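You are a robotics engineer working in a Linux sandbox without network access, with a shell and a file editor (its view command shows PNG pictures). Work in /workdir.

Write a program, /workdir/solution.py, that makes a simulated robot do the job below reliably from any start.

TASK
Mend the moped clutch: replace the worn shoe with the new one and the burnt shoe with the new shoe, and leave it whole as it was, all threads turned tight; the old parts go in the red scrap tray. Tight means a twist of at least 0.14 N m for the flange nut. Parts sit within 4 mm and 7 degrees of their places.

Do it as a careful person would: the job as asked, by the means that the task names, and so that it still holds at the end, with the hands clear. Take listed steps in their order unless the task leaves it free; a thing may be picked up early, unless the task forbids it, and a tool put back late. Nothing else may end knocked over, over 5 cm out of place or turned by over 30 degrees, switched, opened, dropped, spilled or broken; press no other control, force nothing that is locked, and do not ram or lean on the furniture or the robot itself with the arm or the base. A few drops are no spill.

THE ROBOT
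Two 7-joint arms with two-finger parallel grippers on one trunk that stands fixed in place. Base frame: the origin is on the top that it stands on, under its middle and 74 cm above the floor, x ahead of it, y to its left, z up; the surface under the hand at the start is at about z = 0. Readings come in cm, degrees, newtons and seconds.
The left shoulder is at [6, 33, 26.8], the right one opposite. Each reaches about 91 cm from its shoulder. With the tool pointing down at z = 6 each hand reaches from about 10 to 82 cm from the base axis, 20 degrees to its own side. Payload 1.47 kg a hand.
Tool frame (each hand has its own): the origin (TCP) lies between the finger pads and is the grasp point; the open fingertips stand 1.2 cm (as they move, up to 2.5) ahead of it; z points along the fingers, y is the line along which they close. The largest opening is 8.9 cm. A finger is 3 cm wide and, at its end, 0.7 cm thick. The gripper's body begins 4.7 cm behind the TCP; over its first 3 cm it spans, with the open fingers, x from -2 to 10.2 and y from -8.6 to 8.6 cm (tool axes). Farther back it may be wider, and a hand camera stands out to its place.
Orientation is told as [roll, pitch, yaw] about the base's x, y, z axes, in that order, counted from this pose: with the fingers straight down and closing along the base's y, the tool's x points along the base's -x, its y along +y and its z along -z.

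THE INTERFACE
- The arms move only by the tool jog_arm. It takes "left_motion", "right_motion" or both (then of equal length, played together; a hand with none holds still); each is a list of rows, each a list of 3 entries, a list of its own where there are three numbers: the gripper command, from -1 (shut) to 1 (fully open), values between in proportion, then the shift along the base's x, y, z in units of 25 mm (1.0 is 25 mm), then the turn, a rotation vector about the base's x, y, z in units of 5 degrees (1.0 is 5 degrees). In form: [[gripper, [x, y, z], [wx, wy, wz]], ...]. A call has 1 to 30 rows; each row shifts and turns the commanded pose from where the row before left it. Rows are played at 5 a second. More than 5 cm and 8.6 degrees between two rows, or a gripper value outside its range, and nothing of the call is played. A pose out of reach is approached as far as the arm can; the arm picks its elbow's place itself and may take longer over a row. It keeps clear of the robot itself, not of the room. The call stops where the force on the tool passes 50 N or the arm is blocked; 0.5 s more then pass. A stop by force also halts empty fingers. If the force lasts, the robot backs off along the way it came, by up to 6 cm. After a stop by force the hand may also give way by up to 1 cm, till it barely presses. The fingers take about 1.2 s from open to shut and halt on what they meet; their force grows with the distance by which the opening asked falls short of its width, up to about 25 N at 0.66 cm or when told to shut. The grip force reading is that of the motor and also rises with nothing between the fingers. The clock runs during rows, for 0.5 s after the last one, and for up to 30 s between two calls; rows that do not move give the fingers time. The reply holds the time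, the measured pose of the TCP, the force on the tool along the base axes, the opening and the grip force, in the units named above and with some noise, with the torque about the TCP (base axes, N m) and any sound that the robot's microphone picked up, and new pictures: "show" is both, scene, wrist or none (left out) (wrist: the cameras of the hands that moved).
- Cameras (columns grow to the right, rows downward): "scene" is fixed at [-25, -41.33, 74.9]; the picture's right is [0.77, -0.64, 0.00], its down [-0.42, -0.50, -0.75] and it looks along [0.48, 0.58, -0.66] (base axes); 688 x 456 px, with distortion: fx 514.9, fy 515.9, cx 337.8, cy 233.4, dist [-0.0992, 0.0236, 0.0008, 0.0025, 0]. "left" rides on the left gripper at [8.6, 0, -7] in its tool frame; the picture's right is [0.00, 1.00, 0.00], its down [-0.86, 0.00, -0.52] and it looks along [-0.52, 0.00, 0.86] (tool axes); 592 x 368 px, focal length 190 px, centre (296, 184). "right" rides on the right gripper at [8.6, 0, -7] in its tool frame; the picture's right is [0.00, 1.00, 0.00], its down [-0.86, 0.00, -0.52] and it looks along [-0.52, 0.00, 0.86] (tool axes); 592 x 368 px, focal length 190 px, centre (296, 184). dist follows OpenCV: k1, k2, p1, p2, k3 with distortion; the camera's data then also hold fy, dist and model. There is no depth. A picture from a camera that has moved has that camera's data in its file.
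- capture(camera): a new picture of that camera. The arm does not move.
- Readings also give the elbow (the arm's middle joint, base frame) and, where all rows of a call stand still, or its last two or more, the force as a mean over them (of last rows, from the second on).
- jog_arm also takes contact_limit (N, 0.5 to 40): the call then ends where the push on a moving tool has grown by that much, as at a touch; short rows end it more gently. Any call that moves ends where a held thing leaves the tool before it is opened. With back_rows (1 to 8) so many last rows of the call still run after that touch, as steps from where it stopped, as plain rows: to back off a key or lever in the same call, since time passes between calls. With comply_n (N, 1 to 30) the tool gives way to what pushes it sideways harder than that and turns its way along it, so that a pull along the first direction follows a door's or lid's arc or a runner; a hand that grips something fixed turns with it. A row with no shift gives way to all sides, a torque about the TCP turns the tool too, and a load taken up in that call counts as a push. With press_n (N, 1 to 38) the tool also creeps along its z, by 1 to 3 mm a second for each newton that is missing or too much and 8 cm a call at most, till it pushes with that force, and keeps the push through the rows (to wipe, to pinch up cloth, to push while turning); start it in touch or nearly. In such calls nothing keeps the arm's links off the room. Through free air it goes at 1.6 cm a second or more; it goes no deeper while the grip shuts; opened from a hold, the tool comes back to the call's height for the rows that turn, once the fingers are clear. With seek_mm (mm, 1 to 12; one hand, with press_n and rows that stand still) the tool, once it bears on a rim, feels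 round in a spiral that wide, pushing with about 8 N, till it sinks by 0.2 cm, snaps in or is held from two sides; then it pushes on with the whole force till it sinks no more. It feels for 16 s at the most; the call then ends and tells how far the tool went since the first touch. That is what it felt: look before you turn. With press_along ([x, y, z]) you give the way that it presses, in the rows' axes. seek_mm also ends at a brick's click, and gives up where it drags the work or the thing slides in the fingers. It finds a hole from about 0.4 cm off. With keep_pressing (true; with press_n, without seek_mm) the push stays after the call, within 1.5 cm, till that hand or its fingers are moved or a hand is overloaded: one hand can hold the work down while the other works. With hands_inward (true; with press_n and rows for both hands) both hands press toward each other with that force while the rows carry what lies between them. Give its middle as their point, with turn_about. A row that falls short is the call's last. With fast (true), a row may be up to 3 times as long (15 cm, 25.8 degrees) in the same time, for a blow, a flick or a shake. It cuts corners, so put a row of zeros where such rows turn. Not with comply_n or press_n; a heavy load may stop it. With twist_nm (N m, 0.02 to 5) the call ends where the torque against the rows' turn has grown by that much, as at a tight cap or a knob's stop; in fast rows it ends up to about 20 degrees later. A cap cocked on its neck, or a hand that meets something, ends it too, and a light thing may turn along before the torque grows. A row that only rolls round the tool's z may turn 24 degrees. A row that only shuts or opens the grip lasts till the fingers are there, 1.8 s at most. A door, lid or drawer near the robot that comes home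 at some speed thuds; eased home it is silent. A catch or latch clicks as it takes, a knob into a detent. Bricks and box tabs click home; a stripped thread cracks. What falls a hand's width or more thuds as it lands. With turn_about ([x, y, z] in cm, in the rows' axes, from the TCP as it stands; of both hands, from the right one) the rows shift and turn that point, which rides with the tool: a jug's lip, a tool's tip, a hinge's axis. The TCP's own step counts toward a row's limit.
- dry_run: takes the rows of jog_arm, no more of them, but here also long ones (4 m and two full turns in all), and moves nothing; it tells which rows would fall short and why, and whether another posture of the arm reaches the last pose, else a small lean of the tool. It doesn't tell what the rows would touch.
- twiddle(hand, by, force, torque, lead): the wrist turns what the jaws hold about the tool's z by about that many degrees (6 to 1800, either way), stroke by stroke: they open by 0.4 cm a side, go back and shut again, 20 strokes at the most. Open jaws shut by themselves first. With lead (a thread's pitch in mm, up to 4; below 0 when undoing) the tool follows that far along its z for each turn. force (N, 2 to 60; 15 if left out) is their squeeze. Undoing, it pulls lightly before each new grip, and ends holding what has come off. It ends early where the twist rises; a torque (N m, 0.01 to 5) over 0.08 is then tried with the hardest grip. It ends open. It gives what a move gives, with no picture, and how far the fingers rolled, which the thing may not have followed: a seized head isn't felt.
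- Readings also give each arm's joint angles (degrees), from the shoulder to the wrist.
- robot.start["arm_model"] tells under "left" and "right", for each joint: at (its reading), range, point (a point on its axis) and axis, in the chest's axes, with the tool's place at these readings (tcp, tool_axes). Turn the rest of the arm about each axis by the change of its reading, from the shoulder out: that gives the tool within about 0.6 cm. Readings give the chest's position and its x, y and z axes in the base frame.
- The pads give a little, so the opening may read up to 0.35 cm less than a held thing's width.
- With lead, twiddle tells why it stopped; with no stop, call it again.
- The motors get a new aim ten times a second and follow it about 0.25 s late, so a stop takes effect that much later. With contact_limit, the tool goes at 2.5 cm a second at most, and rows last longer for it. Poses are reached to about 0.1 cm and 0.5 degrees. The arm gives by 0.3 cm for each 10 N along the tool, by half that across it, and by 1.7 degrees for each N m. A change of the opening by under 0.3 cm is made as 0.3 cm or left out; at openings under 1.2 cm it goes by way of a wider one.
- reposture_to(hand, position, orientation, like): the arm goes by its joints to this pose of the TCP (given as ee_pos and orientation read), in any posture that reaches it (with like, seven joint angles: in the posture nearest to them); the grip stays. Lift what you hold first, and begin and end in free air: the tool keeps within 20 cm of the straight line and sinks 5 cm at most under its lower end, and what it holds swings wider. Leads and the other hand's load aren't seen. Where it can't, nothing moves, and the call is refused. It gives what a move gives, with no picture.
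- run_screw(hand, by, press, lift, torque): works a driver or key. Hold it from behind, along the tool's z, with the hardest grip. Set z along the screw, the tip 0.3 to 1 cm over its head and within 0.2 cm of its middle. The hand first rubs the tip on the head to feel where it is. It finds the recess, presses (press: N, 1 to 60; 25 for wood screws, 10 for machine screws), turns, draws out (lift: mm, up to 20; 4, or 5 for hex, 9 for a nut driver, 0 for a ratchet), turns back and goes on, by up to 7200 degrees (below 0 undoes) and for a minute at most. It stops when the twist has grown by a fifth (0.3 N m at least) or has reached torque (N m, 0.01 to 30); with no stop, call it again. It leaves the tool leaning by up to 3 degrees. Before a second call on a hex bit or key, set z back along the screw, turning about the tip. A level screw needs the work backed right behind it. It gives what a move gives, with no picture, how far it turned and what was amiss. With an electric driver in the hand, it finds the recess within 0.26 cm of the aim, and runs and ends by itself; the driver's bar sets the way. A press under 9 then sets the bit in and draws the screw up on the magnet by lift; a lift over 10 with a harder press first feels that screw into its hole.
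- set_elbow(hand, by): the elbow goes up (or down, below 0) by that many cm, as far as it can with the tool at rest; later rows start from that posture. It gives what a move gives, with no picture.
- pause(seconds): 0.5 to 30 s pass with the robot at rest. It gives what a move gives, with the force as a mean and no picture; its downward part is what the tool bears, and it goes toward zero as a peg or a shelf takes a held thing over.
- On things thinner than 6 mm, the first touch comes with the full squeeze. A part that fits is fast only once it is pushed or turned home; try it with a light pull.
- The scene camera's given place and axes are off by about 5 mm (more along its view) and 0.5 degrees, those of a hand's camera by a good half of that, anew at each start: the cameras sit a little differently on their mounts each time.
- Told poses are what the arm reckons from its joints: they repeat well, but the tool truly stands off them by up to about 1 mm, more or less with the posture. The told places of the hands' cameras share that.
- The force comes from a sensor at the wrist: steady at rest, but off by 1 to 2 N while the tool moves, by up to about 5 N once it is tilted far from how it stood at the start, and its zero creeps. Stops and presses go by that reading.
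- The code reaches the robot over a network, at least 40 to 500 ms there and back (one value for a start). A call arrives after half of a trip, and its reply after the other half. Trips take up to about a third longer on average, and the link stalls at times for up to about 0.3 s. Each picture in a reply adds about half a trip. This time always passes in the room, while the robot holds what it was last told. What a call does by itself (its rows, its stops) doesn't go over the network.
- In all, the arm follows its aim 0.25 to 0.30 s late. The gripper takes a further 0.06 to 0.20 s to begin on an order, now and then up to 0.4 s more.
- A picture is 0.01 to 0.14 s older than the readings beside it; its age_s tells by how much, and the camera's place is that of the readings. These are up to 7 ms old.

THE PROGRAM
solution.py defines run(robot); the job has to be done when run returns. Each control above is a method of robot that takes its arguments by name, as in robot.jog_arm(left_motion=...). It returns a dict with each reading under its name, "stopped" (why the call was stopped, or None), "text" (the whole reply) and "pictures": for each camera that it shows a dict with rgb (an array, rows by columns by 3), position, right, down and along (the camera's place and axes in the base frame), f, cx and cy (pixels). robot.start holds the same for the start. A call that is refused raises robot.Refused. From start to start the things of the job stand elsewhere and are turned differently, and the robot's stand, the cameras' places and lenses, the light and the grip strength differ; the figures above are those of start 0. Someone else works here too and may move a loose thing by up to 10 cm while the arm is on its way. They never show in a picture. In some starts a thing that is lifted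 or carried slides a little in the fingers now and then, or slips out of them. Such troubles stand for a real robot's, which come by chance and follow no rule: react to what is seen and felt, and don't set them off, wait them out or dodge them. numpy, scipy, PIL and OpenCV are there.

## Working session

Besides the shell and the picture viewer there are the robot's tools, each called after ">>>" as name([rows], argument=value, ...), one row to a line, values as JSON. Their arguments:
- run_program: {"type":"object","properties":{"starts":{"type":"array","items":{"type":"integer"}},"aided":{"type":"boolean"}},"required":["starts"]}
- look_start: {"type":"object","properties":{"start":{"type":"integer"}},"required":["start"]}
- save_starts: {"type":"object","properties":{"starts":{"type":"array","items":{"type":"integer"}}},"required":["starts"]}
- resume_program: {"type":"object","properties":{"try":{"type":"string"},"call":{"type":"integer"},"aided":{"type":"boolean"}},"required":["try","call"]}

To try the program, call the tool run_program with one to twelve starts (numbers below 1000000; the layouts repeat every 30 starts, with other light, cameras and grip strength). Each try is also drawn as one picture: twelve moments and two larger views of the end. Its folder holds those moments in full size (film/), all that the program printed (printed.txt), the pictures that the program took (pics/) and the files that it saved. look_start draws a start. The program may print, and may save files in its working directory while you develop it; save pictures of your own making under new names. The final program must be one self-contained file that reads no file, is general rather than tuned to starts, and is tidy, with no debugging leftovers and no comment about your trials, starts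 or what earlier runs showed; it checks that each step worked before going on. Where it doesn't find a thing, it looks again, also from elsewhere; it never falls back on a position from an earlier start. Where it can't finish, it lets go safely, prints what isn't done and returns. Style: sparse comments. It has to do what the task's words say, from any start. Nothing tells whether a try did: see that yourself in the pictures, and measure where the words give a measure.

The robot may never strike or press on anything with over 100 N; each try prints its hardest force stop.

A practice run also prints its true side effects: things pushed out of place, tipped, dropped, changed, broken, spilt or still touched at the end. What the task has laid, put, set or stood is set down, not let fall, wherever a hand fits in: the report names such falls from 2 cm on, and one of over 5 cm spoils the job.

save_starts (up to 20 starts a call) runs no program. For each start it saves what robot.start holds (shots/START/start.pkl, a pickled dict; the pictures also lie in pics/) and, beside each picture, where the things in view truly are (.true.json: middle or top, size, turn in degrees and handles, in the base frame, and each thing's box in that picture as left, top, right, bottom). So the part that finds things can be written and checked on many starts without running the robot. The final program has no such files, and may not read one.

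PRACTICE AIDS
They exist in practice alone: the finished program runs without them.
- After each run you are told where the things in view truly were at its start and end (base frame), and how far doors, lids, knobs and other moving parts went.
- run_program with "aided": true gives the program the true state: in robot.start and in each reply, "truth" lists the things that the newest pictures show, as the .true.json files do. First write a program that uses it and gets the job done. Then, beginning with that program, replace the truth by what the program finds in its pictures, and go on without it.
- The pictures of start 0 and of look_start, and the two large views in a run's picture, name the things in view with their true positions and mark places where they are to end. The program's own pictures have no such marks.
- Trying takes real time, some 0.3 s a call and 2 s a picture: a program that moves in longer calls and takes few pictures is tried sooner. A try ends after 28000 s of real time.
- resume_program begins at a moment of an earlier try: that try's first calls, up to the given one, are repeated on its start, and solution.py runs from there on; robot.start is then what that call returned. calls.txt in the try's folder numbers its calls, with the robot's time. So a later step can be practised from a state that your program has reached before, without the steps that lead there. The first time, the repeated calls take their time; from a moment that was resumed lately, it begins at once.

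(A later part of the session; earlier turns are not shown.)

```bash
cd /workdir && ls && wc -l src/*.py && cat src/a_arm.py
```

```text
c1.py
devlib.py
dl.sh
e1.py
e10.py
e11.py
e12.py
e13.py
e14.py
e2.py
e3.py
e4.py
e5.py
e6.py
e7.py
e8.py
e9.py
ed.py
elib.py
g1.py
g2.py
g3.py
geo.py
k1.py
lib.py
mk.sh
mk2.sh
mk3.sh
mont.py
o1.py
old
ortho.py
pics
runs
se.py
shoes_list.txt
shots
show.py
solution.py
src
start0
t1.py
t2.py
t3.py
t4.py
t5.py
t6.py
t7.py
t8.py
t9.py
truth.py
v
x1.py
x2.py
x3.py
x4.py
x5.py
xdrill.py
  307 src/a_arm.py
  448 src/b_vision.py
  149 src/c_bench.py
  451 src/d_worker.py
   98 src/dev.py
    8 src/dev0.py
  259 src/e_repair.py
 1720 total
"""Replaces both shoes of the moped clutch with the left arm, guided by its hand camera.

Lengths are in cm, angles in degrees, and poses are 4 x 4 matrices in the base frame.
"""
import itertools
from contextlib import suppress
from functools import cached_property, partial

import cv2
import numpy as np
from scipy.ndimage import gaussian_filter1d
from scipy.sparse import csgraph, csr_matrix
from scipy.spatial import ConvexHull
from scipy.spatial.transform import Rotation


class Mishap(Exception):
    """A step did not work out."""


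class FellShort(Mishap):
    """The arm could not follow its path."""


class Dropped(Mishap):
    """The held part has left the fingers."""


# ---------------------------------------------------------------- poses

DOWN = np.diag([-1., 1., -1., 1.])
EYE = np.eye(4)
inv = np.linalg.inv
norm = np.linalg.norm


def spin(vector):
    T = np.eye(4)
    T[:3, :3] = cv2.Rodrigues(np.radians(np.array(vector, float)))[0]
    return T


def pose(x=0., y=0., z=0., yaw=0.):
    T = spin([0, 0, yaw])
    T[:3, 3] = x, y, z
    return T


def tool(x, y, z, yaw, pitch=0.):
    return pose(x, y, z, yaw) @ spin([0, pitch, 0]) @ DOWN


def nudge(six):
    return pose(*six[:3]) @ spin(six[3:])


def raised(T, by):
    return pose(z=by) @ T


def at_height(T, z):
    return raised(T, z - T[2, 3])


def apply(T, points):
    return np.asarray(points, float) @ T[:3, :3].T + T[:3, 3]


def wrap(angle, period=360):
    return (angle + period / 2) % period - period / 2


def polar(radius, angle, z=0.):
    a = np.radians(angle)
    return np.stack(np.broadcast_arrays(radius * np.cos(a), radius * np.sin(a), z), -1)


def yaw_of(T):
    return np.degrees(np.arctan2(-T[0, 1], T[1, 1]))


def tilt_of(T):
    return np.degrees(np.arccos(np.clip(T[2, 2], -1, 1)))


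def level(T):
    return pose(*T[:3, 3], yaw_of(T))


def apart(A, B):
    return norm(A[:2, 3] - B[:2, 3])


def difference(A, B):
    """Shift and rotation vector from A to B along the base axes."""
    return B[:3, 3] - A[:3, 3], np.degrees(cv2.Rodrigues(B[:3, :3] @ A[:3, :3].T)[0].ravel())


def line(A, B, step=2.5, turn=8.):
    shift, rotation = difference(A, B)
    n = int(max(1, np.ceil(norm(shift) / step), np.ceil(norm(rotation) / turn)))
    return [pose(*(A[:3, 3] + shift * k / n)) @ spin(rotation * k / n) @ pose(*-A[:3, 3]) @ A
            for k in range(1, n + 1)]


def angles_of(T):
    R = T @ DOWN
    return np.degrees([np.arctan2(R[2, 1], R[2, 2]), -np.arcsin(R[2, 0]), np.arctan2(R[1, 0], R[0, 0])])


# ---------------------------------------------------------------- the arm

OPEN = 8.9
WRIST = pose(z=-25)


def fingertip(width):
    return np.interp(width, [0, 2, 4, 6, OPEN], [2.48, 2.52, 2.45, 2.11, 1.25])


def finger_points(width, side):
    tip = fingertip(width)
    profile = [(0, tip), (.7, tip), (1.4, tip - 1), (2.1, -2.3), (3.1, -3.3), (4.2, -4.6), (0, -4.6)]
    return np.array([(x, side * (width / 2 + y), z) for x in (-1.4, -.5, .5, 1.4) for y, z in profile])


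def hand_points(width):
    """Points on the underside of the gripper, its camera and the wrist, in the tool frame."""
    body = [(x, y, -4.7) for x in np.linspace(-2, 10.2, 9) for y in np.linspace(-3, 3, 5)]
    wrist = [polar(5.2, np.arange(0, 360, 20), z) for z in (-9, -14, -19, -24, -29)]
    return np.vstack([finger_points(width, 1), finger_points(width, -1), body, [(10.5, -3, -9), (10.5, 3, -9)], *wrist])


class Arm:
    def __init__(self, robot, hand):
        self.robot, self.hand, self.reply = robot, hand, robot.start
        model = self.reply['arm_model'][hand]
        self.shoulder = (np.array(model['point'][0]) @ self.reply['chest axes'] + self.reply['chest position'])[:2]
        self.sense = np.sign(model['axis'][0][2])
        self.aim, self.opening, self.held_width = self.pose, self.width, 0

    def reading(self, name):
        return np.array(self.reply[f'{self.hand}_{name}'], float)

    @property
    def pose(self):
        roll, pitch, yaw = self.reading('orientation')
        return pose(*self.reading('ee_pos'), yaw) @ spin([0, pitch, 0]) @ spin([roll, 0, 0]) @ DOWN

    @property
    def z(self):
        return self.reading('ee_pos')[2]

    @property
    def width(self):
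        return float(self.reading('width'))

    # ---- postures

    def bearing(self, T):
        """Distance and direction from the shoulder."""
        x, y = T[:2, 3] - self.shoulder
        return np.hypot(x, y), np.degrees(np.arctan2(y, x))

    def roll(self, T):
        """The last joint's angle at T with the elbow upright."""
        return wrap(yaw_of(T) - self.bearing(T @ WRIST)[1] - 180)

    def over(self, T, z, roll=0, nearest=0):
        """The tool pointing down at height z over T, but no nearer to the shoulder than nearest."""
        reach, bearing = self.bearing(T)
        return tool(*self.shoulder + polar(max(reach, nearest), bearing)[:2], z, bearing + 180 + roll)

    def strain(self, T):
        """Grows as the wrist nears the shoulder, as it straightens, and as the last joint nears its end."""
        reach, bearing = self.bearing(T @ WRIST)
        outward = T[:3, 2] @ polar(1, bearing)
        return 1.2 * max(0, 22 - reach) ** 2 + 150 * max(0, outward - .35) ** 2 + (self.roll(T) / 105) ** 6

    @property
    def swivel(self):
        """How far the arm is from its posture with the elbow upright."""
        joints = abs(self.reading('joint angles'))
        return max(joints[2], joints[4] - 60)

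    # ---- moves

    def call(self, name, **arguments):
        """Runs a control and returns why it stopped, or ''."""
        self.reply = getattr(self.robot, name)(**arguments)
        stopped = self.reply['stopped'] or ''
        shift, rotation = difference(self.aim, self.pose)
        if stopped or norm(shift) > .3 or norm(rotation) > 1.5:
            self.aim = self.pose
        else:  # moving the aim part of the way to the reading works off a steady error without hunting
            self.aim = pose(*(self.aim[:3, 3] + .5 * shift)) @ spin(.4 * rotation) @ pose(*-self.aim[:3, 3]) @ self.aim
        if self.held_width and (self.width < min(.25, self.held_width / 2) or 'left the tool' in stopped):
            self.held_width = 0
            raise Dropped('a part slipped out of the fingers')
        return stopped

    def rows(self, path):
        command = float(np.clip(2 * self.opening / OPEN - 1, -1, 1))
        steps = [difference(A, B) for A, B in zip([self.aim] + path, path)]
        return {self.hand + '_motion': [[command, (shift / 2.5).tolist(), (turn / 5).tolist()] for shift, turn in steps]}

    def play(self, path, **options):
        rows, self.aim = self.rows(path), path[-1]
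        return self.call('jog_arm', **rows, **options)

    def follow(self, path, **options):
        """Plays a list of poses; True if a touch ended it."""
        catch_ups = 2
        while path:
            part, path = path[:30], path[30:]
            stopped = self.play(part, **options)
            if stopped and 'left the tool' not in stopped:
                if 'contact_limit' in options:
                    return True
                raise Mishap(f'the arm was stopped ({stopped})')
            gaps = [max(norm(shift), norm(rotation) / 4) for shift, rotation in (difference(self.pose, T) for T in part)]
            if gaps[-1] > 1 and (stopped or not options):
                note('   lag', gaps[-1], fmt(self.pose), self.reading('joint angles').round())
                k, catch_ups = int(np.argmin(gaps)), catch_ups - 1
                if catch_ups < 0 or gaps[k] > 6:
                    raise FellShort('the arm did not get to its place')
                path = line(self.aim, part[k], .7, 3) + part[k + 1:] + path
        return False

    def reaches(self, path):
        try:
            reply = self.robot.dry_run(**self.rows(path[::-1][::int(np.ceil(len(path) / 30))][::-1]))
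        except self.robot.Refused:
            return False
        return 'fall short' not in reply['text']

    def go(self, goal, step=2.5):
        self.follow(line(self.aim, goal, step))

    def settle(self, goal, within=.04, limit=10):
        for _ in range(5):
            shift, rotation = difference(self.pose, goal)
            if norm(shift[:2]) < within and abs(shift[2]) < .15 and norm(rotation) < .5:
                break
            if self.follow(line(self.aim, goal, .5, 3), contact_limit=limit):
                break

    def lower(self, goal, limit=3., step=.25):
        """Goes to goal, slowly at the end; True if it touched something on the way."""
        path = line(self.aim, goal, step)
        slow = min(len(path) - 1, 3)
        if slow:
            path = path[:-slow] + line(path[-slow - 1], goal, .1)
        return self.follow(path, contact_limit=limit)

    def grip(self, opening):
        self.opening, self.held_width = opening, 0
        self.follow([self.aim] * 2)
        return self.width

    def reposture(self, goal):
        """Goes to goal and brings the elbow upright, in stages so that the hand keeps its place."""
        for stages in range(int(self.swivel / 25) + 1, 0, -1):
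            like = self.reading('joint angles')
            like[::2] += ([self.sense * self.bearing(goal @ WRIST)[1], 0, 0, self.roll(goal)] - like[::2]) / stages
            self.aim = goal
            try:
                self.call('reposture_to', hand=self.hand, position=goal[:3, 3].tolist(),
                          orientation=angles_of(goal).tolist(), like=like.tolist())
                note('   reposture', like.round(), self.reading('joint angles').round(), self.reply['stopped'])
            except self.robot.Refused as reason:
                self.aim = self.pose
                if stages == 1:
                    raise FellShort(f'the {self.hand} arm could not change its posture ({reason})')

    # ---- ways, given as reach, bearing, the tool's turn against the bearing, its lean and its height

    def unfold(self, T):
        reach, bearing = self.bearing(T)
        last_joint = wrap(self.roll(T) + self.reading('joint angles')[6] - self.roll(self.pose))
        turn = last_joint + 180 + wrap(yaw_of(T) - bearing - last_joint - 180)
        return np.array([reach, bearing, turn, *difference(DOWN, inv(level(T)) @ T)[1], T[2, 3]])

    def fold(self, way):
        """The poses along a way."""
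        T = np.tile(EYE, (len(way), 1, 1))
        yaws = Rotation.from_rotvec(np.outer(way[:, 1] + way[:, 2], [0, 0, 1]), degrees=True)
        T[:, :3, :3] = (yaws * Rotation.from_rotvec(way[:, 3:6], degrees=True)).as_matrix()
        T[:, :3, 3] = polar(way[:, 0], way[:, 1], way[:, 6]) + [*self.shoulder, 0]
        return T @ DOWN

    @staticmethod
    def spans(A, B):
        """Level distance and angle between stations of a way."""
        change = B - A
        return (np.hypot(change[..., 0], np.radians(change[..., 1]) * (A + B)[..., 0] / 2),
                abs(change[..., 1] + change[..., 2]) + norm(change[..., 3:6], axis=-1))

    def pace(self, way, step, turn=8.):
        """A way in even stages of at most that step (one, or one for each leg) and turn."""
        distance, angle = self.spans(way[:-1], way[1:])
        times = np.r_[0, np.maximum(np.hypot(distance, np.diff(way[:, 6])) / step, angle / turn).cumsum()]
        stages = np.linspace(0, times[-1], int(times[-1]) + 2)
        return np.transpose([np.interp(stages, times, column) for column in way.T])

    def sweep(self, goal, step):
        return list(self.fold(self.pace(np.array([self.unfold(self.aim), self.unfold(goal)]), step))[1:])
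```

```bash
cd /workdir && cat src/b_vision.py
```

```text
# ---------------------------------------------------------------- pictures

TINTS = {'yellow': (.5, .5, -1), 'orange': (1, -1, 0), 'blue': (-.8, -.2, 1), 'red': (1, -.5, -.5),
         'light': (.33, .33, .33), 'any': (0, 0, 0)}


def between(value, low, high, soft=.04):
    return np.clip(np.minimum(value - low, high - value) / (2 * soft) + .5, 0, 1)


class View:
    """A picture of the hand camera. mount is the error of the camera's told pose."""

    def __init__(self, picture, mount, hand, width):
        self.rgb = picture['rgb'].astype(np.float32)
        self.light = 255 * (self.rgb / 255) ** 1.6
        told = pose(*picture['position'])
        told[:3, :3] = np.transpose([picture['right'], picture['down'], picture['along']])
        self.camera = told @ mount
        self.focal = picture['f']
        self.centre = np.array([picture['cx'], picture['cy']]) - .5
        self.size = np.array(self.rgb.shape[1::-1])
        self.fingers = self.cover([apply(hand, finger_points(width, side)) for side in (1, -1)], 2)
        self.fingers[int(.88 * self.size[1]):] = True
        self.colours = self.classify()

    def classify(self):
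        red, green, blue = cv2.split(np.log(cv2.GaussianBlur(self.rgb, (0, 0), .6) + 4))
        r, b = red - green, blue - green
        greenish = (between(r, -.5, -.12) * between(b, -.4, .08) > .5) & ~self.fingers
        bright = green - np.median(green[greenish] if greenish.any() else green)
        if greenish.mean() > .05:  # the mat serves as a colour reference
            r, b = r - np.median(r[greenish]) - .25, b - np.median(b[greenish]) - .14
        colours = {'mat': between(r, -.5, -.13) * between(b, -.4, .04),
                   'yellow': between(r, -.1, .5) * between(b, -9, -.7),
                   'orange': between(r, .2, .85) * between(b, -9, -.15),
                   'red': between(r, .7, 9) * between(b, -.5, .4),
                   'blue': between(r, -9, -.15) * between(b, .2, 9),
                   'brass': between(r, -.05, .4) * between(b, -9, -.14),
                   'grey': between(r, -.13, .15) * between(b, -.2, .2)}
        colours['light'] = colours['grey'] * between(bright, .4, 9, .15)
        colours['plain'] = between(r, -.13, .3) * between(b, -.35, .2)
        colours['bluish'] = between(b, .14, 9)
        return {name: (image * ~self.fingers).astype(np.float32) for name, image in colours.items()}

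    def project(self, points):
        local = (points - self.camera[:3, 3]) @ self.camera[:3, :3]
        return self.focal * local[..., :2] / np.maximum(local[..., 2:], .5) + self.centre

    def ground(self, z):
        """The point at height z that each pixel looks at."""
        pixels = (np.indices(self.size).T - self.centre) / self.focal
        rays = np.dstack([pixels, np.ones(pixels.shape[:2])]) @ self.camera[:3, :3].T
        return self.camera[:3, 3] + rays * (z - self.camera[2, 3]) / np.minimum(rays[..., 2:], -1e-3)

    def cover(self, solids, grow=1):
        """Mask of the pixels that convex point sets hide."""
        mask = np.zeros(self.rgb.shape[:2], np.uint8)
        for points in solids:
            cv2.fillConvexPoly(mask, cv2.convexHull(np.round(self.project(points)).astype(np.int32)), 1)
        return cv2.dilate(mask, np.ones((2 * grow + 1,) * 2, np.uint8)) > 0

    def sample(self, image, points):
        """An image's values at a two-dimensional array of points, 0 outside."""
        pixels = self.project(points).astype(np.float32)
        return cv2.remap(image, pixels[..., 0], pixels[..., 1], cv2.INTER_LINEAR)

    def match(self, edges, T, hidden, reach):
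        """For each visible model point: the point, the picture's edge near it, its normal, and if there is one."""
        eye = apply(inv(T), self.camera[:3, 3])
        local, tangent, outward = edges[:, :3], edges[:, 3:6], edges[:, 6:9]
        pixels = self.project(apply(T, local))
        facing = ((eye - local) * outward).sum(1) / norm(eye - local, axis=1)
        seen = ((pixels > 3) & (pixels < self.size - 4)).all(1) & ((edges[:, 12] == 0) | (facing * edges[:, 12] > .03))
        column, row = np.round(pixels[seen]).astype(int).T
        seen[seen] = ~hidden[row, column]
        local, pixels, tint = local[seen], pixels[seen], edges[seen, 9:12]
        if not seen.any():
            return local, pixels, pixels, seen[seen]
        along = self.project(apply(T, local + .01 * tangent[seen])) - pixels
        normal = along[:, ::-1] * [1, -1] / norm(along, axis=1)[:, None]
        normal *= np.sign(((self.project(apply(T, local + .01 * outward[seen])) - pixels) * normal).sum(1))[:, None]
        offsets = np.arange(-reach - 1, reach + 1.1, .5)
        grid = (pixels[:, None] + normal[:, None] * offsets[:, None]).astype(np.float32)
        profile = cv2.remap(self.light, grid[..., 0], grid[..., 1], cv2.INTER_CUBIC, borderMode=cv2.BORDER_REPLICATE)
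        fall = profile[:, :-2] - profile[:, 2:]
        fall = np.where(tint.any(1)[:, None], (fall * tint[:, None]).sum(2), norm(fall, axis=2) / 1.7)
        before, peak, after = fall[:, :-2], fall[:, 1:-1], fall[:, 2:]
        strong = (peak >= before) & (peak >= after) & (peak > .8 + .03 * profile[:, 2:-2].mean(2))
        merit = np.where(strong, peak, 0) * np.exp(-.5 * (offsets[2:-2] / reach) ** 2)
        best = np.arange(len(local)), merit.argmax(1)
        curve = np.minimum(before[best] - 2 * peak[best] + after[best], -1e-6)
        offset = offsets[2:-2][best[1]] + .25 * np.clip((before[best] - after[best]) / curve, -2, 2)
        return local, pixels + normal * offset[:, None], normal, merit[best] > 0


class Fit:
    """Fits the edges of a rigid group, given as (shape, offset) members, to pictures.

    spread is the leeway of the pose along and about its own axes; solids hide the edges that lie below their tops.
    """

    def __init__(self, members, views, start, spread, solids=(), reaches=(6, 4, 2.5, 1.5), mount_spread=(0,) * 6):
        spread = np.r_[spread, mount_spread, .25]
        free = np.flatnonzero(spread)
        state = np.zeros(13)
        pairs = [(view, shape, offset,
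                  view.fingers | view.cover([s for s in solids if s[:, 2].max() > (start @ offset)[2, 3] + shape.top]))
                 for view in views for shape, offset in members]

        def placed(x):
            """Each member's pose as the camera would see it without the mount error x."""
            T, undo = start @ nudge(x[:6]), inv(nudge(x[6:12]))
            return [view.camera @ undo @ inv(view.camera) @ T @ offset for view, _, offset, _ in pairs]

        def residuals(x):
            return np.concatenate([((pair[0].project(apply(T, local)) - edge) * normal).sum(1) + x[12]
                                   for pair, T, (local, edge, normal, _) in zip(pairs, placed(x), matches)])

        for reach in reaches:
            matches = [view.match(shape.edges(apply(inv(T), view.camera[:3, 3])), T, hidden, reach)
                       for (view, shape, _, hidden), T in zip(pairs, placed(state))]
            found = np.concatenate([match[3] for match in matches])
            for _ in range(3):
                error = residuals(state)
                J = np.transpose([(residuals(state + 1e-3 * np.eye(13)[k]) - error) / 1e-3 for k in free])
                weight = found / (1 + (error / (.3 * reach)) ** 2) ** 2 / (.25 * reach) ** 2
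                normal_matrix = J.T @ (J * weight[:, None]) + np.diag(spread[free] ** -2)
                state[free] -= np.linalg.solve(normal_matrix, J.T @ (weight * error) + state[free] / spread[free] ** 2)
        self.pose, self.mount = start @ nudge(state[:6]), nudge(state[6:12])
        self.count = int((found & (abs(residuals(state)) < .8)).sum())
        self.share = self.count / max(len(found), 1)
        self.good = self.share > members[0][0].share and self.count >= members[0][0].count


def spot(shape, view, area, height=0., cell=.3):
    """Poses within area (x0, x1, y0, y1) at which the picture has a shape's colours, as (score, pose), best first."""
    half = int(max(abs(points[:, :2]).max() for points, _, _ in shape.colours) / cell * 1.42) + 1
    xs, ys = (np.arange(low - half * cell, high + (half + 1) * cell, cell) for low, high in (area[:2], area[2:]))
    grid = np.stack(np.meshgrid(xs, ys, [height], indexing='ij'), -1)[:, :, 0]
    layers = [view.sample(view.colours[colour], grid + [0, 0, points[0, 2]]) for points, colour, _ in shape.colours]
    yaws = np.arange(0, shape.period, shape.yaw_step)
    scores = np.zeros((len(yaws), len(xs), len(ys)), np.float32)
    for score, yaw in zip(scores, yaws):
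        for layer, (points, _, weight) in zip(layers, shape.colours):
            kernel = np.zeros((2 * half + 1,) * 2, np.float32)
            cells = np.round(apply(pose(yaw=yaw), points)[:, :2] / cell).astype(int) + half
            np.add.at(kernel, tuple(cells.T), weight / len(points))
            score += cv2.filter2D(layer, -1, kernel, borderType=cv2.BORDER_CONSTANT)
    scores, grid = scores[:, half:-half, half:-half], grid[half:-half, half:-half]
    best, found = scores.max(0), []
    while len(found) < 4 and best.max() > shape.score:
        i, j = np.unravel_index(best.argmax(), best.shape)
        found.append((float(best[i, j]), pose(*grid[i, j], yaws[scores[:, i, j].argmax()])))
        best[norm(grid - grid[i, j], axis=2) < shape.spacing] = 0
    return found


def match_outline(shape, views, evidence, near, reach, floor, upright):
    """The pose, roughly upright or not, at which a shape covers most evidence, and how well (about 1 at best).

    evidence holds, for each view, an image for each of the shape's hues.
    """
    rng = np.random.default_rng(0)
    skin, normals = (shape.skin[0] - shape.middle).astype(np.float32), shape.skin[1].astype(np.float32)
    hue, size = shape.hue_at(shape.skin[0]), norm(skin, axis=1).mean()

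    def scores(turns, places, blurred, n):
        R = turns.as_matrix().astype(np.float32).transpose(0, 2, 1)
        points, outward, total = skin[:n] @ R + places[:, None].astype(np.float32), normals[:n] @ R, 0
        for view, images in zip(views, blurred):
            sight = view.camera[:3, 3] - places
            facing = (outward @ (sight / norm(sight, axis=1)[:, None])[..., None].astype(np.float32))[..., 0]
            for k, image in enumerate(images):
                mine = hue[:n] == k
                total += 4 * (np.maximum(facing[:, mine], 0) * view.sample(image, points[:, mine])).sum(1) / n / len(views)
        ground, z = floor.under(points, 0), points[..., 2]
        sunk = np.clip(ground - z - .2 * (ground > 0), 0, .5).mean(1) + np.maximum(-z.min(1), 0)
        afloat = np.maximum((z - floor.under(points, 1)).min(1) - .2, 0)
        steady = np.exp(60 * ((R[:, :, 2] @ shape.rests.T).max(1) - 1))
        return total - .5 * sunk - .1 * afloat + .06 * steady * (ground.max(1) < 1) - ((R[:, 2, 2] > .7) != upright)

    step = max(.4, reach / 70)
    xs, ys = (np.arange(-reach, reach + step, step) + centre for centre in apply(near, shape.middle)[:2])
    grid = np.stack(np.meshgrid(xs, ys, np.arange(.5, 11, .5), indexing='ij'), -1).reshape(len(xs), -1, 3)
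    hull = np.mean([view.sample(cv2.GaussianBlur(np.max(images, 0), (0, 0), 2 * size), grid)
                    for view, images in zip(views, evidence)], 0)
    above = grid[..., 2] - floor.under(grid, 4)
    weight = np.exp(12 * hull.astype(float) - .5 * np.maximum(above - size, 0)).ravel()
    places = grid.reshape(-1, 3)[rng.choice(weight.size, 3000 if upright else 5000, p=weight / weight.sum())]
    places += rng.normal(0, .25 * size, places.shape)
    turns = Rotation.from_quat(rng.normal(size=(len(places), 4)) * ([.15, .15, 1, 1] if upright else [1, 1, .6, .6]))
    for stage in range(8):
        scale, n = .75 ** stage, int(80 * 1.42 ** stage)
        blurred = [[cv2.GaussianBlur(image, (0, 0), .6 + size * scale) for image in images] for images in evidence]
        best = scores(turns, places, blurred, n)
        keep = np.argsort(-best)[:len(best) // 2]
        turns, places, best = turns[keep], places[keep], best[keep]
        for _ in range(6 + 7 * stage):
            stride = scale * rng.random((len(best), 1))
            new_turns = Rotation.from_rotvec(rng.normal(0, .35, places.shape) * stride) * turns
            new_places = places + rng.normal(0, .2 * size, places.shape) * stride
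            score = scores(new_turns, new_places, blurred, n)
            better = score > best
            turns = Rotation.from_quat(np.where(better[:, None], new_turns.as_quat(), turns.as_quat()))
            places, best = np.where(better[:, None], new_places, places), np.maximum(score, best)
    k = best.argmax()
    return pose(*places[k]) @ spin(turns[k].as_rotvec(degrees=True)) @ pose(*-shape.middle), float(best[k])


# ---------------------------------------------------------------- shapes

def edge(points, tangent, outward, tint, facing=0):
    """Edge points; the tint falls in the outward direction. facing 1 or -1: only seen from outside or inside."""
    n = len(points)
    return np.c_[points, np.broadcast_to(tangent, (n, 3)), np.broadcast_to(outward, (n, 3)),
                 np.tile([*TINTS[tint], facing], (n, 1))]


def arc(radius, first, last, z, n, tint, sign=1, facing=0, centre=(0, 0, 0)):
    angles = first + (last - first) * (np.arange(n) + .5) / n
    return edge(polar(radius, angles, z) + centre, polar(1, angles + 90), polar(sign, angles), tint, facing * sign)


def outline(corners, z, n, tint, sign=1, facing=0, closed=True):
    corners = np.c_[np.array(corners)[:, :2], np.full(len(corners), z)]
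    sides = list(zip(corners, np.roll(corners, -1, 0)))[:None if closed else -1]
    return np.vstack([edge(a + np.outer((np.arange(n) + 1) / (n + 1), b - a), (b - a) / norm(b - a),
                           sign * np.cross(b - a, [0, 0, 1]) / norm(b - a), tint, facing * sign) for a, b in sides])


def oblong(x, y, z=0.):
    return np.array([(x, -y, z), (x, y, z), (-x, y, z), (-x, -y, z)], float)


def ring(radius, z=0., n=24, centre=(0, 0, 0)):
    return polar(radius, np.arange(n) * 360 / n, z) + centre


def border(corners, n=8):
    return np.vstack([np.linspace(a, b, n, endpoint=False) for a, b in zip(corners, np.roll(corners, -1, 0))])


def prism(corners, bottom, top):
    return np.vstack([corners * [1, 1, 0] + [0, 0, z] for z in (bottom, top)])


def sector(inner, outer, first, last):
    return polar(np.array([[inner], [outer]]), np.linspace(first, last, 4)).reshape(-1, 3)


class Grip:
    """A pose of the tool in a part's frame, the width that it meets, and how far the fingers open for it."""

    def __init__(self, T, width, opening, cost=0.):
        self.pose, self.width, self.opening, self.cost = T, width, opening, cost


class Shape:
    """A kind of thing: its edges, its colours as (points, colour, weight), and the convex solids that it is made of.

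    A loose one has grips for when it lies upright, and pinches (point, closing axis, width) for when it does not.
    It comes clear of its seat at rise, goes in with a force of push, and is home within that distance of the seat.
    """
    period, yaw_step, spacing, score = 360, 6, 5., .6
    share, count = .5, 30
    lines, underside, covers, seated_grips, hues, lookalikes = None, None, [], None, ['plain'], [EYE]

    @property
    def top(self):
        """Solids that rise above this height can hide the edges."""
        return max(self.lines[:, 2].max() + .6, 1.3)

    @cached_property
    def skin(self):
        """Points spread over the surface, in random order, and their outward normals."""
        rng, hulls = np.random.default_rng(0), [ConvexHull(solid) for solid in self.solids]
        faces = np.vstack([hull.points[hull.simplices] for hull in hulls])
        areas = norm(np.cross(faces[:, 1] - faces[:, 0], faces[:, 2] - faces[:, 0]), axis=1).cumsum()
        chosen = rng.permutation(np.searchsorted(areas, np.linspace(0, areas[-1], 1500, endpoint=False)))
        points = (faces[chosen] * rng.dirichlet((1, 1, 1), len(chosen))[..., None]).sum(1)
        normals = np.vstack([hull.equations[:, :3] for hull in hulls])[chosen]
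        beyond = np.c_[points + .03 * normals, np.ones(len(points))]
        outside = np.all([(beyond @ hull.equations.T).max(1) > 0 for hull in hulls], 0)
        return points[outside], normals[outside]

    @cached_property
    def points(self):
        return np.vstack(self.solids + [self.skin[0][:60]])

    @cached_property
    def middle(self):
        return self.skin[0].mean(0)

    @cached_property
    def rests(self):
        """The directions that can point up while it lies on a level top."""
        planes = ConvexHull(self.points).equations
        feet = self.middle - planes[:, :3] * (planes @ [*self.middle, 1])[:, None]
        return -planes[(feet @ planes[:, :3].T + planes[:, 3]).max(1) < 1e-3, :3]

    def hue_at(self, points):
        return np.zeros(len(points), int)

    def edges(self, eye):
        return self.lines if eye[2] > 0 or self.underside is None else self.underside


class Plate(Shape):
    period, hues = 180, ['brass']
    bolts = oblong(4.1, 5.9)
    lines = np.vstack([outline(oblong(5.18, 7.), .77, 30, 'yellow', facing=-1),
                       outline(oblong(5.18, 7.), 0, 30, 'yellow', facing=1)]
                      + [outline(ring(.56, n=6, centre=bolt), z, 3, 'yellow', -1, facing)
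                         for bolt in bolts for z, facing in ((1.22, -1), (.77, 1))])
    colours = [(border(oblong(4.7, 6.6, .8))[abs(border(oblong(4.7, 6.6))[:, 1]) > 4], 'yellow', .7),
               (border(oblong(6.6, 8.2)), 'mat', .5), (ring(3., .8), 'mat', -.5)]
    solids = [prism(oblong(5.2, 7), 0, .8)]
    covers = [prism(ring(5.7), 2.8, 7), prism(ring(1.6), 7, 9.9)]
    score, share = .55, .65


class Carrier(Shape):
    solids = ([prism(ring(4.75), 2.8, 3.5), prism(ring(.85), 3.5, 6.6), prism(ring(.6), 6.6, 9.9)]
              + [prism(ring(.56, n=6, centre=bolt), 0, 1.25) for bolt in Plate.bolts])


class Tray(Shape):
    period, spacing, hues = 180, 10., ['red']
    lines = outline(oblong(9.4, 7.4), 2.5, 26, 'red', facing=-1)
    colours = [(np.vstack([border(oblong(9.2, 7.2, 2.)), border(oblong(8.4, 6.4, 2.))]), 'red', .6),
               (border(oblong(11., 9., 2.)), 'mat', .4), (border(oblong(10.3, 8.3, 2.)), 'red', -.4)]
    solids = [prism(oblong(9.6, 7.6), 0, .4)] + [prism(oblong(*half) + side * np.array(middle), 0, 2.5)
                                                 for half, middle in (((.3, 7.6), (9.3, 0, 0)), ((9.6, .3), (0, 7.3, 0)))
                                                 for side in (1, -1)]
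    share = .7


PIVOT = np.array([3.7, 0, 0])
POSTS = polar(3.7, np.array([37.5, 132.5]))


def shoe_edges(tint):
    return np.vstack([arc(2.51, 3, 150, 1.83, 40, tint, -1), arc(4.89, 2, 21, 1.83, 6, tint),
                      arc(1.18, 180, 360, 1.83, 20, tint, centre=PIVOT),
                      arc(.39, 0, 360, 1.83, 14, tint, -1, centre=PIVOT),
                      outline(polar(np.array([4.5, 2.5]), 152.6), 1.83, 10, tint, closed=False)])


def shoe_solids(radius):
    corners = [sector(2.5, radius, a, a + 32) for a in (24, 56, 88, 120)]
    corners += [sector(2.5, 4.88, 0, 24), ring(1.18, n=10, centre=PIVOT)]
    return [prism(c, 0, 1.85) for c in corners] + [prism(ring(.25, n=6, centre=post), 1.8, 2.8) for post in POSTS]


class Shoe(Shape):
    lines = np.vstack([shoe_edges('light'), arc(4.46, 27, 146, 1.81, 40, 'light'), arc(5.17, 27, 146, 1.8, 40, 'orange'),
                       outline(polar(np.array([4.5, 5.2]), 23.6), 1.8, 3, 'orange', closed=False),
                       outline(polar(np.array([5.2, 4.5]), 148.7), 1.8, 3, 'orange', closed=False)])
    underside = lines * (np.arange(13) != 2)
    face = polar(np.array([[3.], [3.9]]), np.arange(-10, 150, 8), 1.8).reshape(-1, 3)
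    around = np.vstack([polar(6., np.arange(0, 160, 12), 1.8), polar(1.6, np.arange(30, 150, 20), 1.8),
                        polar(3.7, np.array([-32, 166]), 1.8)])
    colours = [(polar(4.83, np.arange(28, 146, 5), 1.8), 'orange', .4), (face, 'light', .35),
               (around, 'light', -.25), (around, 'mat', .25)]
    solids = shoe_solids(5.18)
    share, play, hues = .7, (.3, .15, .3, 1, 3, 3), ['plain', 'orange']
    rise, push, home, seated_grips = 2.2, 4.5, .35, 3
    grips = [Grip(tool(*polar(3.7, angle, .75 + .024 * abs(lean)), angle + side) @ spin([0, lean, 0]) @ pose(z=-2),
                  3., 4.1, .8 * abs(lean) + .06 * abs(angle - 85))
             for lean in (0, 10, -10, 18, -18, 26, -26) for side in (90, -90)
             for angle in (85, 73, 97, 61, 109, 49, 121, 37, 133)]
    pinches = ([(polar(3.7, angle, .9), polar(1, angle), 2.75) for angle in range(20, 150, 15)]
               + [(PIVOT + [0, 0, .9], polar(1, angle), 2.4) for angle in (-20, 0, 20)]
               + [(polar(3.7, angle, .9), (0, 0, 1), 1.8) for angle in (0, 70, 85, 100)])

    def hue_at(self, points):
        return (norm(points[:, :2], axis=1) > 4.5) & (points[:, 1] > .44 * points[:, 0]) & (len(self.hues) > 1)


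class OldShoe(Shoe):
    lines = np.vstack([shoe_edges('any'), arc(4.92, 27, 146, 1.8, 40, 'any')])
    underside = lines * (np.arange(13) != 2)
    colours = [(Shoe.face, 'grey', .65), (Shoe.around, 'grey', -.35), (Shoe.around, 'mat', .35)]
    solids = shoe_solids(4.95)
    share, hues = .6, ['plain']


class Spring(Shape):
    period, spacing, count, hues = 180, 2.5, 20, ['bluish']
    eyes = np.array([(2.5, 0, 0), (-2.5, 0, 0)])
    lines = np.vstack([np.vstack([arc(.54, first, first + 280, .16, 14, 'blue', centre=eye),
                                  arc(.31, 0, 360, .16, 12, 'blue', -1, centre=eye)])
                       for eye, first in zip(eyes, (-140, 40))])
    colours = [(np.array([(x, y, .55) for x in np.linspace(-1.2, 1.2, 9) for y in (-.25, 0, .25)]), 'blue', .6),
               (np.vstack([ring(.42, .15, 8, eye) for eye in eyes]), 'blue', .4),
               (border(oblong(3.6, 1.1, .5)), 'blue', -.8)]
    lookalikes = [pose(z=.54) @ spin([roll, 0, 0]) @ pose(z=-.54) for roll in range(0, 360, 45)]
    solids = ([prism(polar(.56, np.arange(22.5, 360, 45)), -1.45, 1.45)[:, ::-1] + [0, 0, .52]]
              + [prism(ring(.54, n=10, centre=eye), 0, .18) for eye in eyes])
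    play = (.2, .1, .1, 1, 2, 1.5)
    rise, push, home = 1.4, 2.5, .45
    grips = [Grip(pose(yaw=yaw) @ tool(1.9, 0, 2.72, 0), 1.04, 1.9) for yaw in (0, 180)]
    pinches = [((x, 0, .54), polar(1, angle)[::-1], 1.04) for x in (0, 1.5, -1.5) for angle in range(0, 180, 15)]

    def edges(self, eye):
        side = np.cross([1, 0, 0], eye - [0, 0, .56])
        side /= norm(side)
        axis = np.linspace([-1.1, 0, .56], [1.1, 0, .56], 10)
        return np.vstack([self.lines] + [edge(axis + .48 * s, [1, 0, 0], s, 'blue') for s in (side, -side)])


class Nut(Shape):
    period, yaw_step, spacing, count, score, hues = 60, 15, 2.5, 14, .5, ['brass']
    lines = np.vstack([outline(ring(.99, n=6), 1.28, 4, 'yellow', facing=-1),
                       arc(.48, 0, 360, 1.28, 16, 'yellow', -1), arc(1.08, 0, 360, .1, 30, 'yellow', facing=1)])
    underside = np.vstack([arc(1.08, 0, 360, 0, 30, 'yellow'), arc(.48, 0, 360, 0, 16, 'yellow', -1)])
    lookalikes = [pose(yaw=yaw) for yaw in (0, 20, 40)]
    colours = [(ring(.72, 1.28, 12), 'brass', .65), (ring(2.1, .6), 'mat', .35), (ring(2.1, .6), 'brass', -.6)]
    solids = [prism(ring(1.08, n=12), 0, .25), prism(ring(.99, n=6), .25, 1.3)]
    play = (.15, .1, .1, .3, 1, 1)
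    rise, push, home = 1.05, 3., .22
    grips = [Grip(tool(0, 0, 2.8, yaw), 1.68, 3.2) for yaw in range(0, 360, 60)]
    pinches = [((0, 0, .65), polar(1, angle), 2.) for angle in range(0, 180, 15)]


class Bell(Shape):
    period, spacing, count = 60, 8., 50
    holes = polar(3.6, np.arange(30, 360, 60))
    lines = np.vstack([arc(5.57, 0, 360, 3.36, 120, 'any', facing=-1), arc(5.65, 0, 360, 0, 80, 'any', facing=1)]
                      + [arc(.81, 0, 360, 3.38, 16, 'light', -1, centre=hole) for hole in holes])
    underside = np.vstack([arc(5.65, 0, 360, 0, 80, 'any'), arc(5.33, 0, 360, 0, 80, 'light', -1)])
    lookalikes = [pose(yaw=yaw) for yaw in (0, 20, 40)]
    colours = [(np.vstack([ring(5., 3.4), polar(3.6, np.arange(0, 360, 60), 3.4)]), 'light', .7),
               (holes + [0, 0, 3.4], 'light', -.3), (ring(6.8, 3.4), 'mat', .3), (ring(6.4, 3.4), 'light', -.4)]
    solids = [prism(ring(5.65), 0, 3.4), prism(ring(1.56, n=12), 3.4, 5.)]
    play = (.2, .15, .3, 1, 2, 3)
    rise, push, home = 6.8, 7., .3
    grips = [Grip(tool(0, 0, 6.05, yaw), 3.1, 4.6) for yaw in range(0, 360, 30)]
    pinches = ([((0, 0, 4.7), polar(1, angle), 3.1) for angle in range(0, 180, 15)]
               + [(polar(4.8, angle, 1.7), (0, 0, 1), 3.4) for angle in range(0, 360, 30)]
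               + [(polar(5.45, angle, 1.1), polar(1, angle), .5) for angle in range(0, 360, 30)])


PLATE, CARRIER, TRAY = Plate(), Carrier(), Tray()
SHOE, OLD_SHOE, SPRING, NUT, BELL = Shoe(), OldShoe(), Spring(), Nut(), Bell()
```

```bash
cd /workdir && cat src/c_bench.py
```

```text
# ---------------------------------------------------------------- the bench

class Part:
    """A thing and where it is: on the bench, or riding on a holder (the clutch, the tray or the arm)."""

    def __init__(self, name, shape, offset, holder=None):
        self.name, self.shape, self.offset, self.holder = name, shape, offset, holder
        self.seat, self.grip = offset, None

    @property
    def pose(self):
        return self.holder.pose @ self.offset if self.holder else self.offset

    @property
    def solids(self):
        T = self.pose
        return [apply(T, solid) for solid in self.shape.solids]

    @property
    def upright(self):
        """Whether it lies the right way up on the bare mat."""
        return not self.holder and self.offset[2, 3] < .2 and tilt_of(self.offset) < 3

    def place(self, T, holder=None):
        self.offset, self.holder = inv(holder.pose) @ T if holder else T, holder


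ROBOT = [prism(ring(5.6), 0, 5), prism(oblong(10, 2.8) - [3, 0, 0], 0, 10.5), prism(ring(3, centre=(-2, -2, 0)), 0, 40),
         *[prism(ring(radius, centre=(6, y, 0)), 0, top) for y in (33, -33) for radius, top in ((6.6, 2), (5, 40))]]


class Floor:
    """Heights over the bench. What is neither bare mat nor a known solid counts as a steep hill."""
    cell, corner, cells = .5, np.array([-25., -60., 0]), (220, 270)
    margins = [0, .5, 1, 1.5, 2, 3, 4]

    def __init__(self, views, solids):
        grid = np.dstack([*np.indices(self.cells) * self.cell, np.zeros(self.cells)]) + self.corner
        bare = np.max([view.sample(view.colours['mat'], grid) for view in views], 0) > .5
        known = cv2.dilate(self.stamped(np.zeros(self.cells, np.float32), solids), self.disc(2)) > 0
        unknown = cv2.morphologyEx((~bare & ~known).astype(np.uint8), cv2.MORPH_OPEN, self.disc(1))
        self.hills = 3 * self.cell * cv2.distanceTransform(unknown, cv2.DIST_L2, 5)
        self.update(solids)

    def disc(self, radius):
        return cv2.getStructuringElement(cv2.MORPH_ELLIPSE, (2 * round(radius / self.cell) + 1,) * 2)

    def index(self, points):
        cells = np.round((points[..., :2] - self.corner[:2]) / self.cell).astype(np.int32)
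        return np.clip(cells, 0, np.array(self.cells, np.int32) - 1)

    def stamped(self, heights, solids):
        for solid in solids + ROBOT:
            layer = np.zeros_like(heights)
            cv2.fillConvexPoly(layer, cv2.convexHull(self.index(solid)[:, ::-1].copy()), float(solid[:, 2].max()))
            heights = np.maximum(heights, layer)
        return heights

    def update(self, solids):
        heights = self.stamped(self.hills, solids)
        self.layers = np.array([cv2.dilate(heights, self.disc(margin)) for margin in self.margins])

    def unknown(self, view):
        """Mask of the pixels that look at a hill."""
        cells = {z: self.index(view.ground(z)) for z in (0, 2, 4, 6, 9)}
        return np.any([self.hills[cell[..., 0], cell[..., 1]] > z for z, cell in cells.items()], 0)

    def under(self, points, margin):
        """The greatest height near each point; margin counts through the margins."""
        cells = self.index(points)
        return self.layers[margin, cells[..., 0], cells[..., 1]]

    def room(self, points):
        """How far points stay sideways from anything higher, up to 4 cm; -1 if they meet something."""
        clear = (self.under(points, slice(None)) < points[:, 2] + .1).all(1)
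        return self.margins[clear.sum() - 1] if clear[0] else -1

    def crowding(self, points, shift):
        """Grows with what points would meet while they shift, and with what stands round them at the end."""
        met = sum(np.clip(self.under(points + shift * part, 0) - points[:, 2], 0, 1).mean() for part in (.25, .5, .75, 1))
        return 5 * met + np.clip(self.under(points + shift, slice(None)) - points[:, 2], 0, 1).mean()

    def lift(self, poses, points, from_end, lowest):
        """How far each pose has to rise for its points to pass over everything, more closely near a way's ends."""
        moved = points @ poses[:, :3, :3].transpose(0, 2, 1) + poses[:, None, :3, 3]
        care = np.minimum(from_end, 3)[:, None]
        ground = self.under(moved, care.astype(int)) + .4 + .27 * care
        return (np.maximum(ground, np.minimum(lowest, 4 * from_end[:, None])) - moved[..., 2]).max(1)


class Route:
    """Ways from where the arm is to a goal. With a load they keep low and over bare mat, where a fall does no harm."""

    def __init__(self, arm, floor, load, goal):
        self.arm, self.floor, self.load = arm, floor, load
        self.ends = np.array([arm.unfold(arm.aim), arm.unfold(goal)])
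        points = [hand_points(arm.width), finger_points(arm.opening or 1, 1), finger_points(arm.opening or 1, -1)]
        self.points = np.vstack(points + ([apply(load.offset, load.shape.points)] if load else []))

    def from_end(self, way):
        return np.min([distance + angle / 8 for distance, angle in (Arm.spans(way, end) for end in self.ends)], 0)

    def heights(self, way):
        """The least height of the tool at each station."""
        return way[:, 6] + self.floor.lift(self.arm.fold(way), self.points, self.from_end(way), 3.3 if self.load else 5.5)

    def detour(self):
        """The best way through a lattice of reaches, bearings and stages of the wrist's turn."""
        stages = np.linspace(*self.ends, 2 + int(norm(np.diff(self.ends[:, 2:6], axis=0)) / 15))
        reaches = np.union1d(self.ends[:, 0], np.arange(20, 70, 2))
        bearings = np.union1d(self.ends[:, 1], np.arange(-120, 40, 3))
        lattice = np.tile(stages[:, None, None], (1, len(reaches), len(bearings), 1))
        lattice[..., 0], lattice[..., 1] = reaches[:, None], bearings
        shape, stations = lattice.shape[:3], lattice.reshape(-1, 7)
        heights = np.concatenate([self.heights(layer.reshape(-1, 7)) for layer in lattice])
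        excess = heights - heights.min() if self.load else .15 * np.maximum(heights - self.ends[:, 6].max(), 0)
        toll = 1 + excess + .4 * excess ** 2 + .5 * np.maximum(23 - stations[:, 0], 0)
        numbers = np.pad(np.arange(len(stations)).reshape(shape), 1, constant_values=-1)
        onward = np.array([np.roll(numbers, move, (0, 1, 2))[1:-1, 1:-1, 1:-1].ravel()
                           for move in itertools.product((0, -1), (-1, 0, 1), (-1, 0, 1)) if any(move)])
        here, there = np.nonzero(onward >= 0)[1], onward[onward >= 0]
        distance, angle = Arm.spans(stations[here], stations[there])
        cost = (np.hypot(distance, angle / 4) + .5 * abs(heights[here] - heights[there])) * (toll[here] + toll[there])
        first, last = (np.ravel_multi_index((stage, reaches.searchsorted(end[0]), bearings.searchsorted(end[1])), shape)
                       for stage, end in zip((0, shape[0] - 1), self.ends))
        _, before = csgraph.dijkstra(csr_matrix((cost + 1e-6, (here, there)), (len(stations),) * 2), indices=first,
                                     return_predecessors=True)
        chain = [last]
        while chain[0] != first:
            chain.insert(0, before[chain[0]])
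        return stations[chain]

    def path(self, way):
        """Poses along a way, with its corners rounded, at heights that clear everything."""
        way = self.arm.pace(way, .6, 3)
        way[1:-1] = gaussian_filter1d(way, 1.2, 0, mode='nearest')[1:-1]
        heights = np.maximum(self.heights(way), 0 if self.load else np.linspace(*self.ends[:, 6], len(way)))
        heights[[0, -1]] = self.ends[:, 6]
        rows = np.arange(len(way))
        way[:, 6] = (heights - .8 * np.maximum(abs(rows - rows[:, None]) - 1, 0)).max(1)
        way = np.vstack([self.ends[0], way, self.ends[1]])
        steps = np.minimum(1.2 + .5 * self.from_end(way[1:]), 2.5 if self.load else 4)
        return list(self.arm.fold(self.arm.pace(way, steps))[1:])

    def paths(self):
        yield self.path(self.detour())
        yield self.path(self.ends)
```

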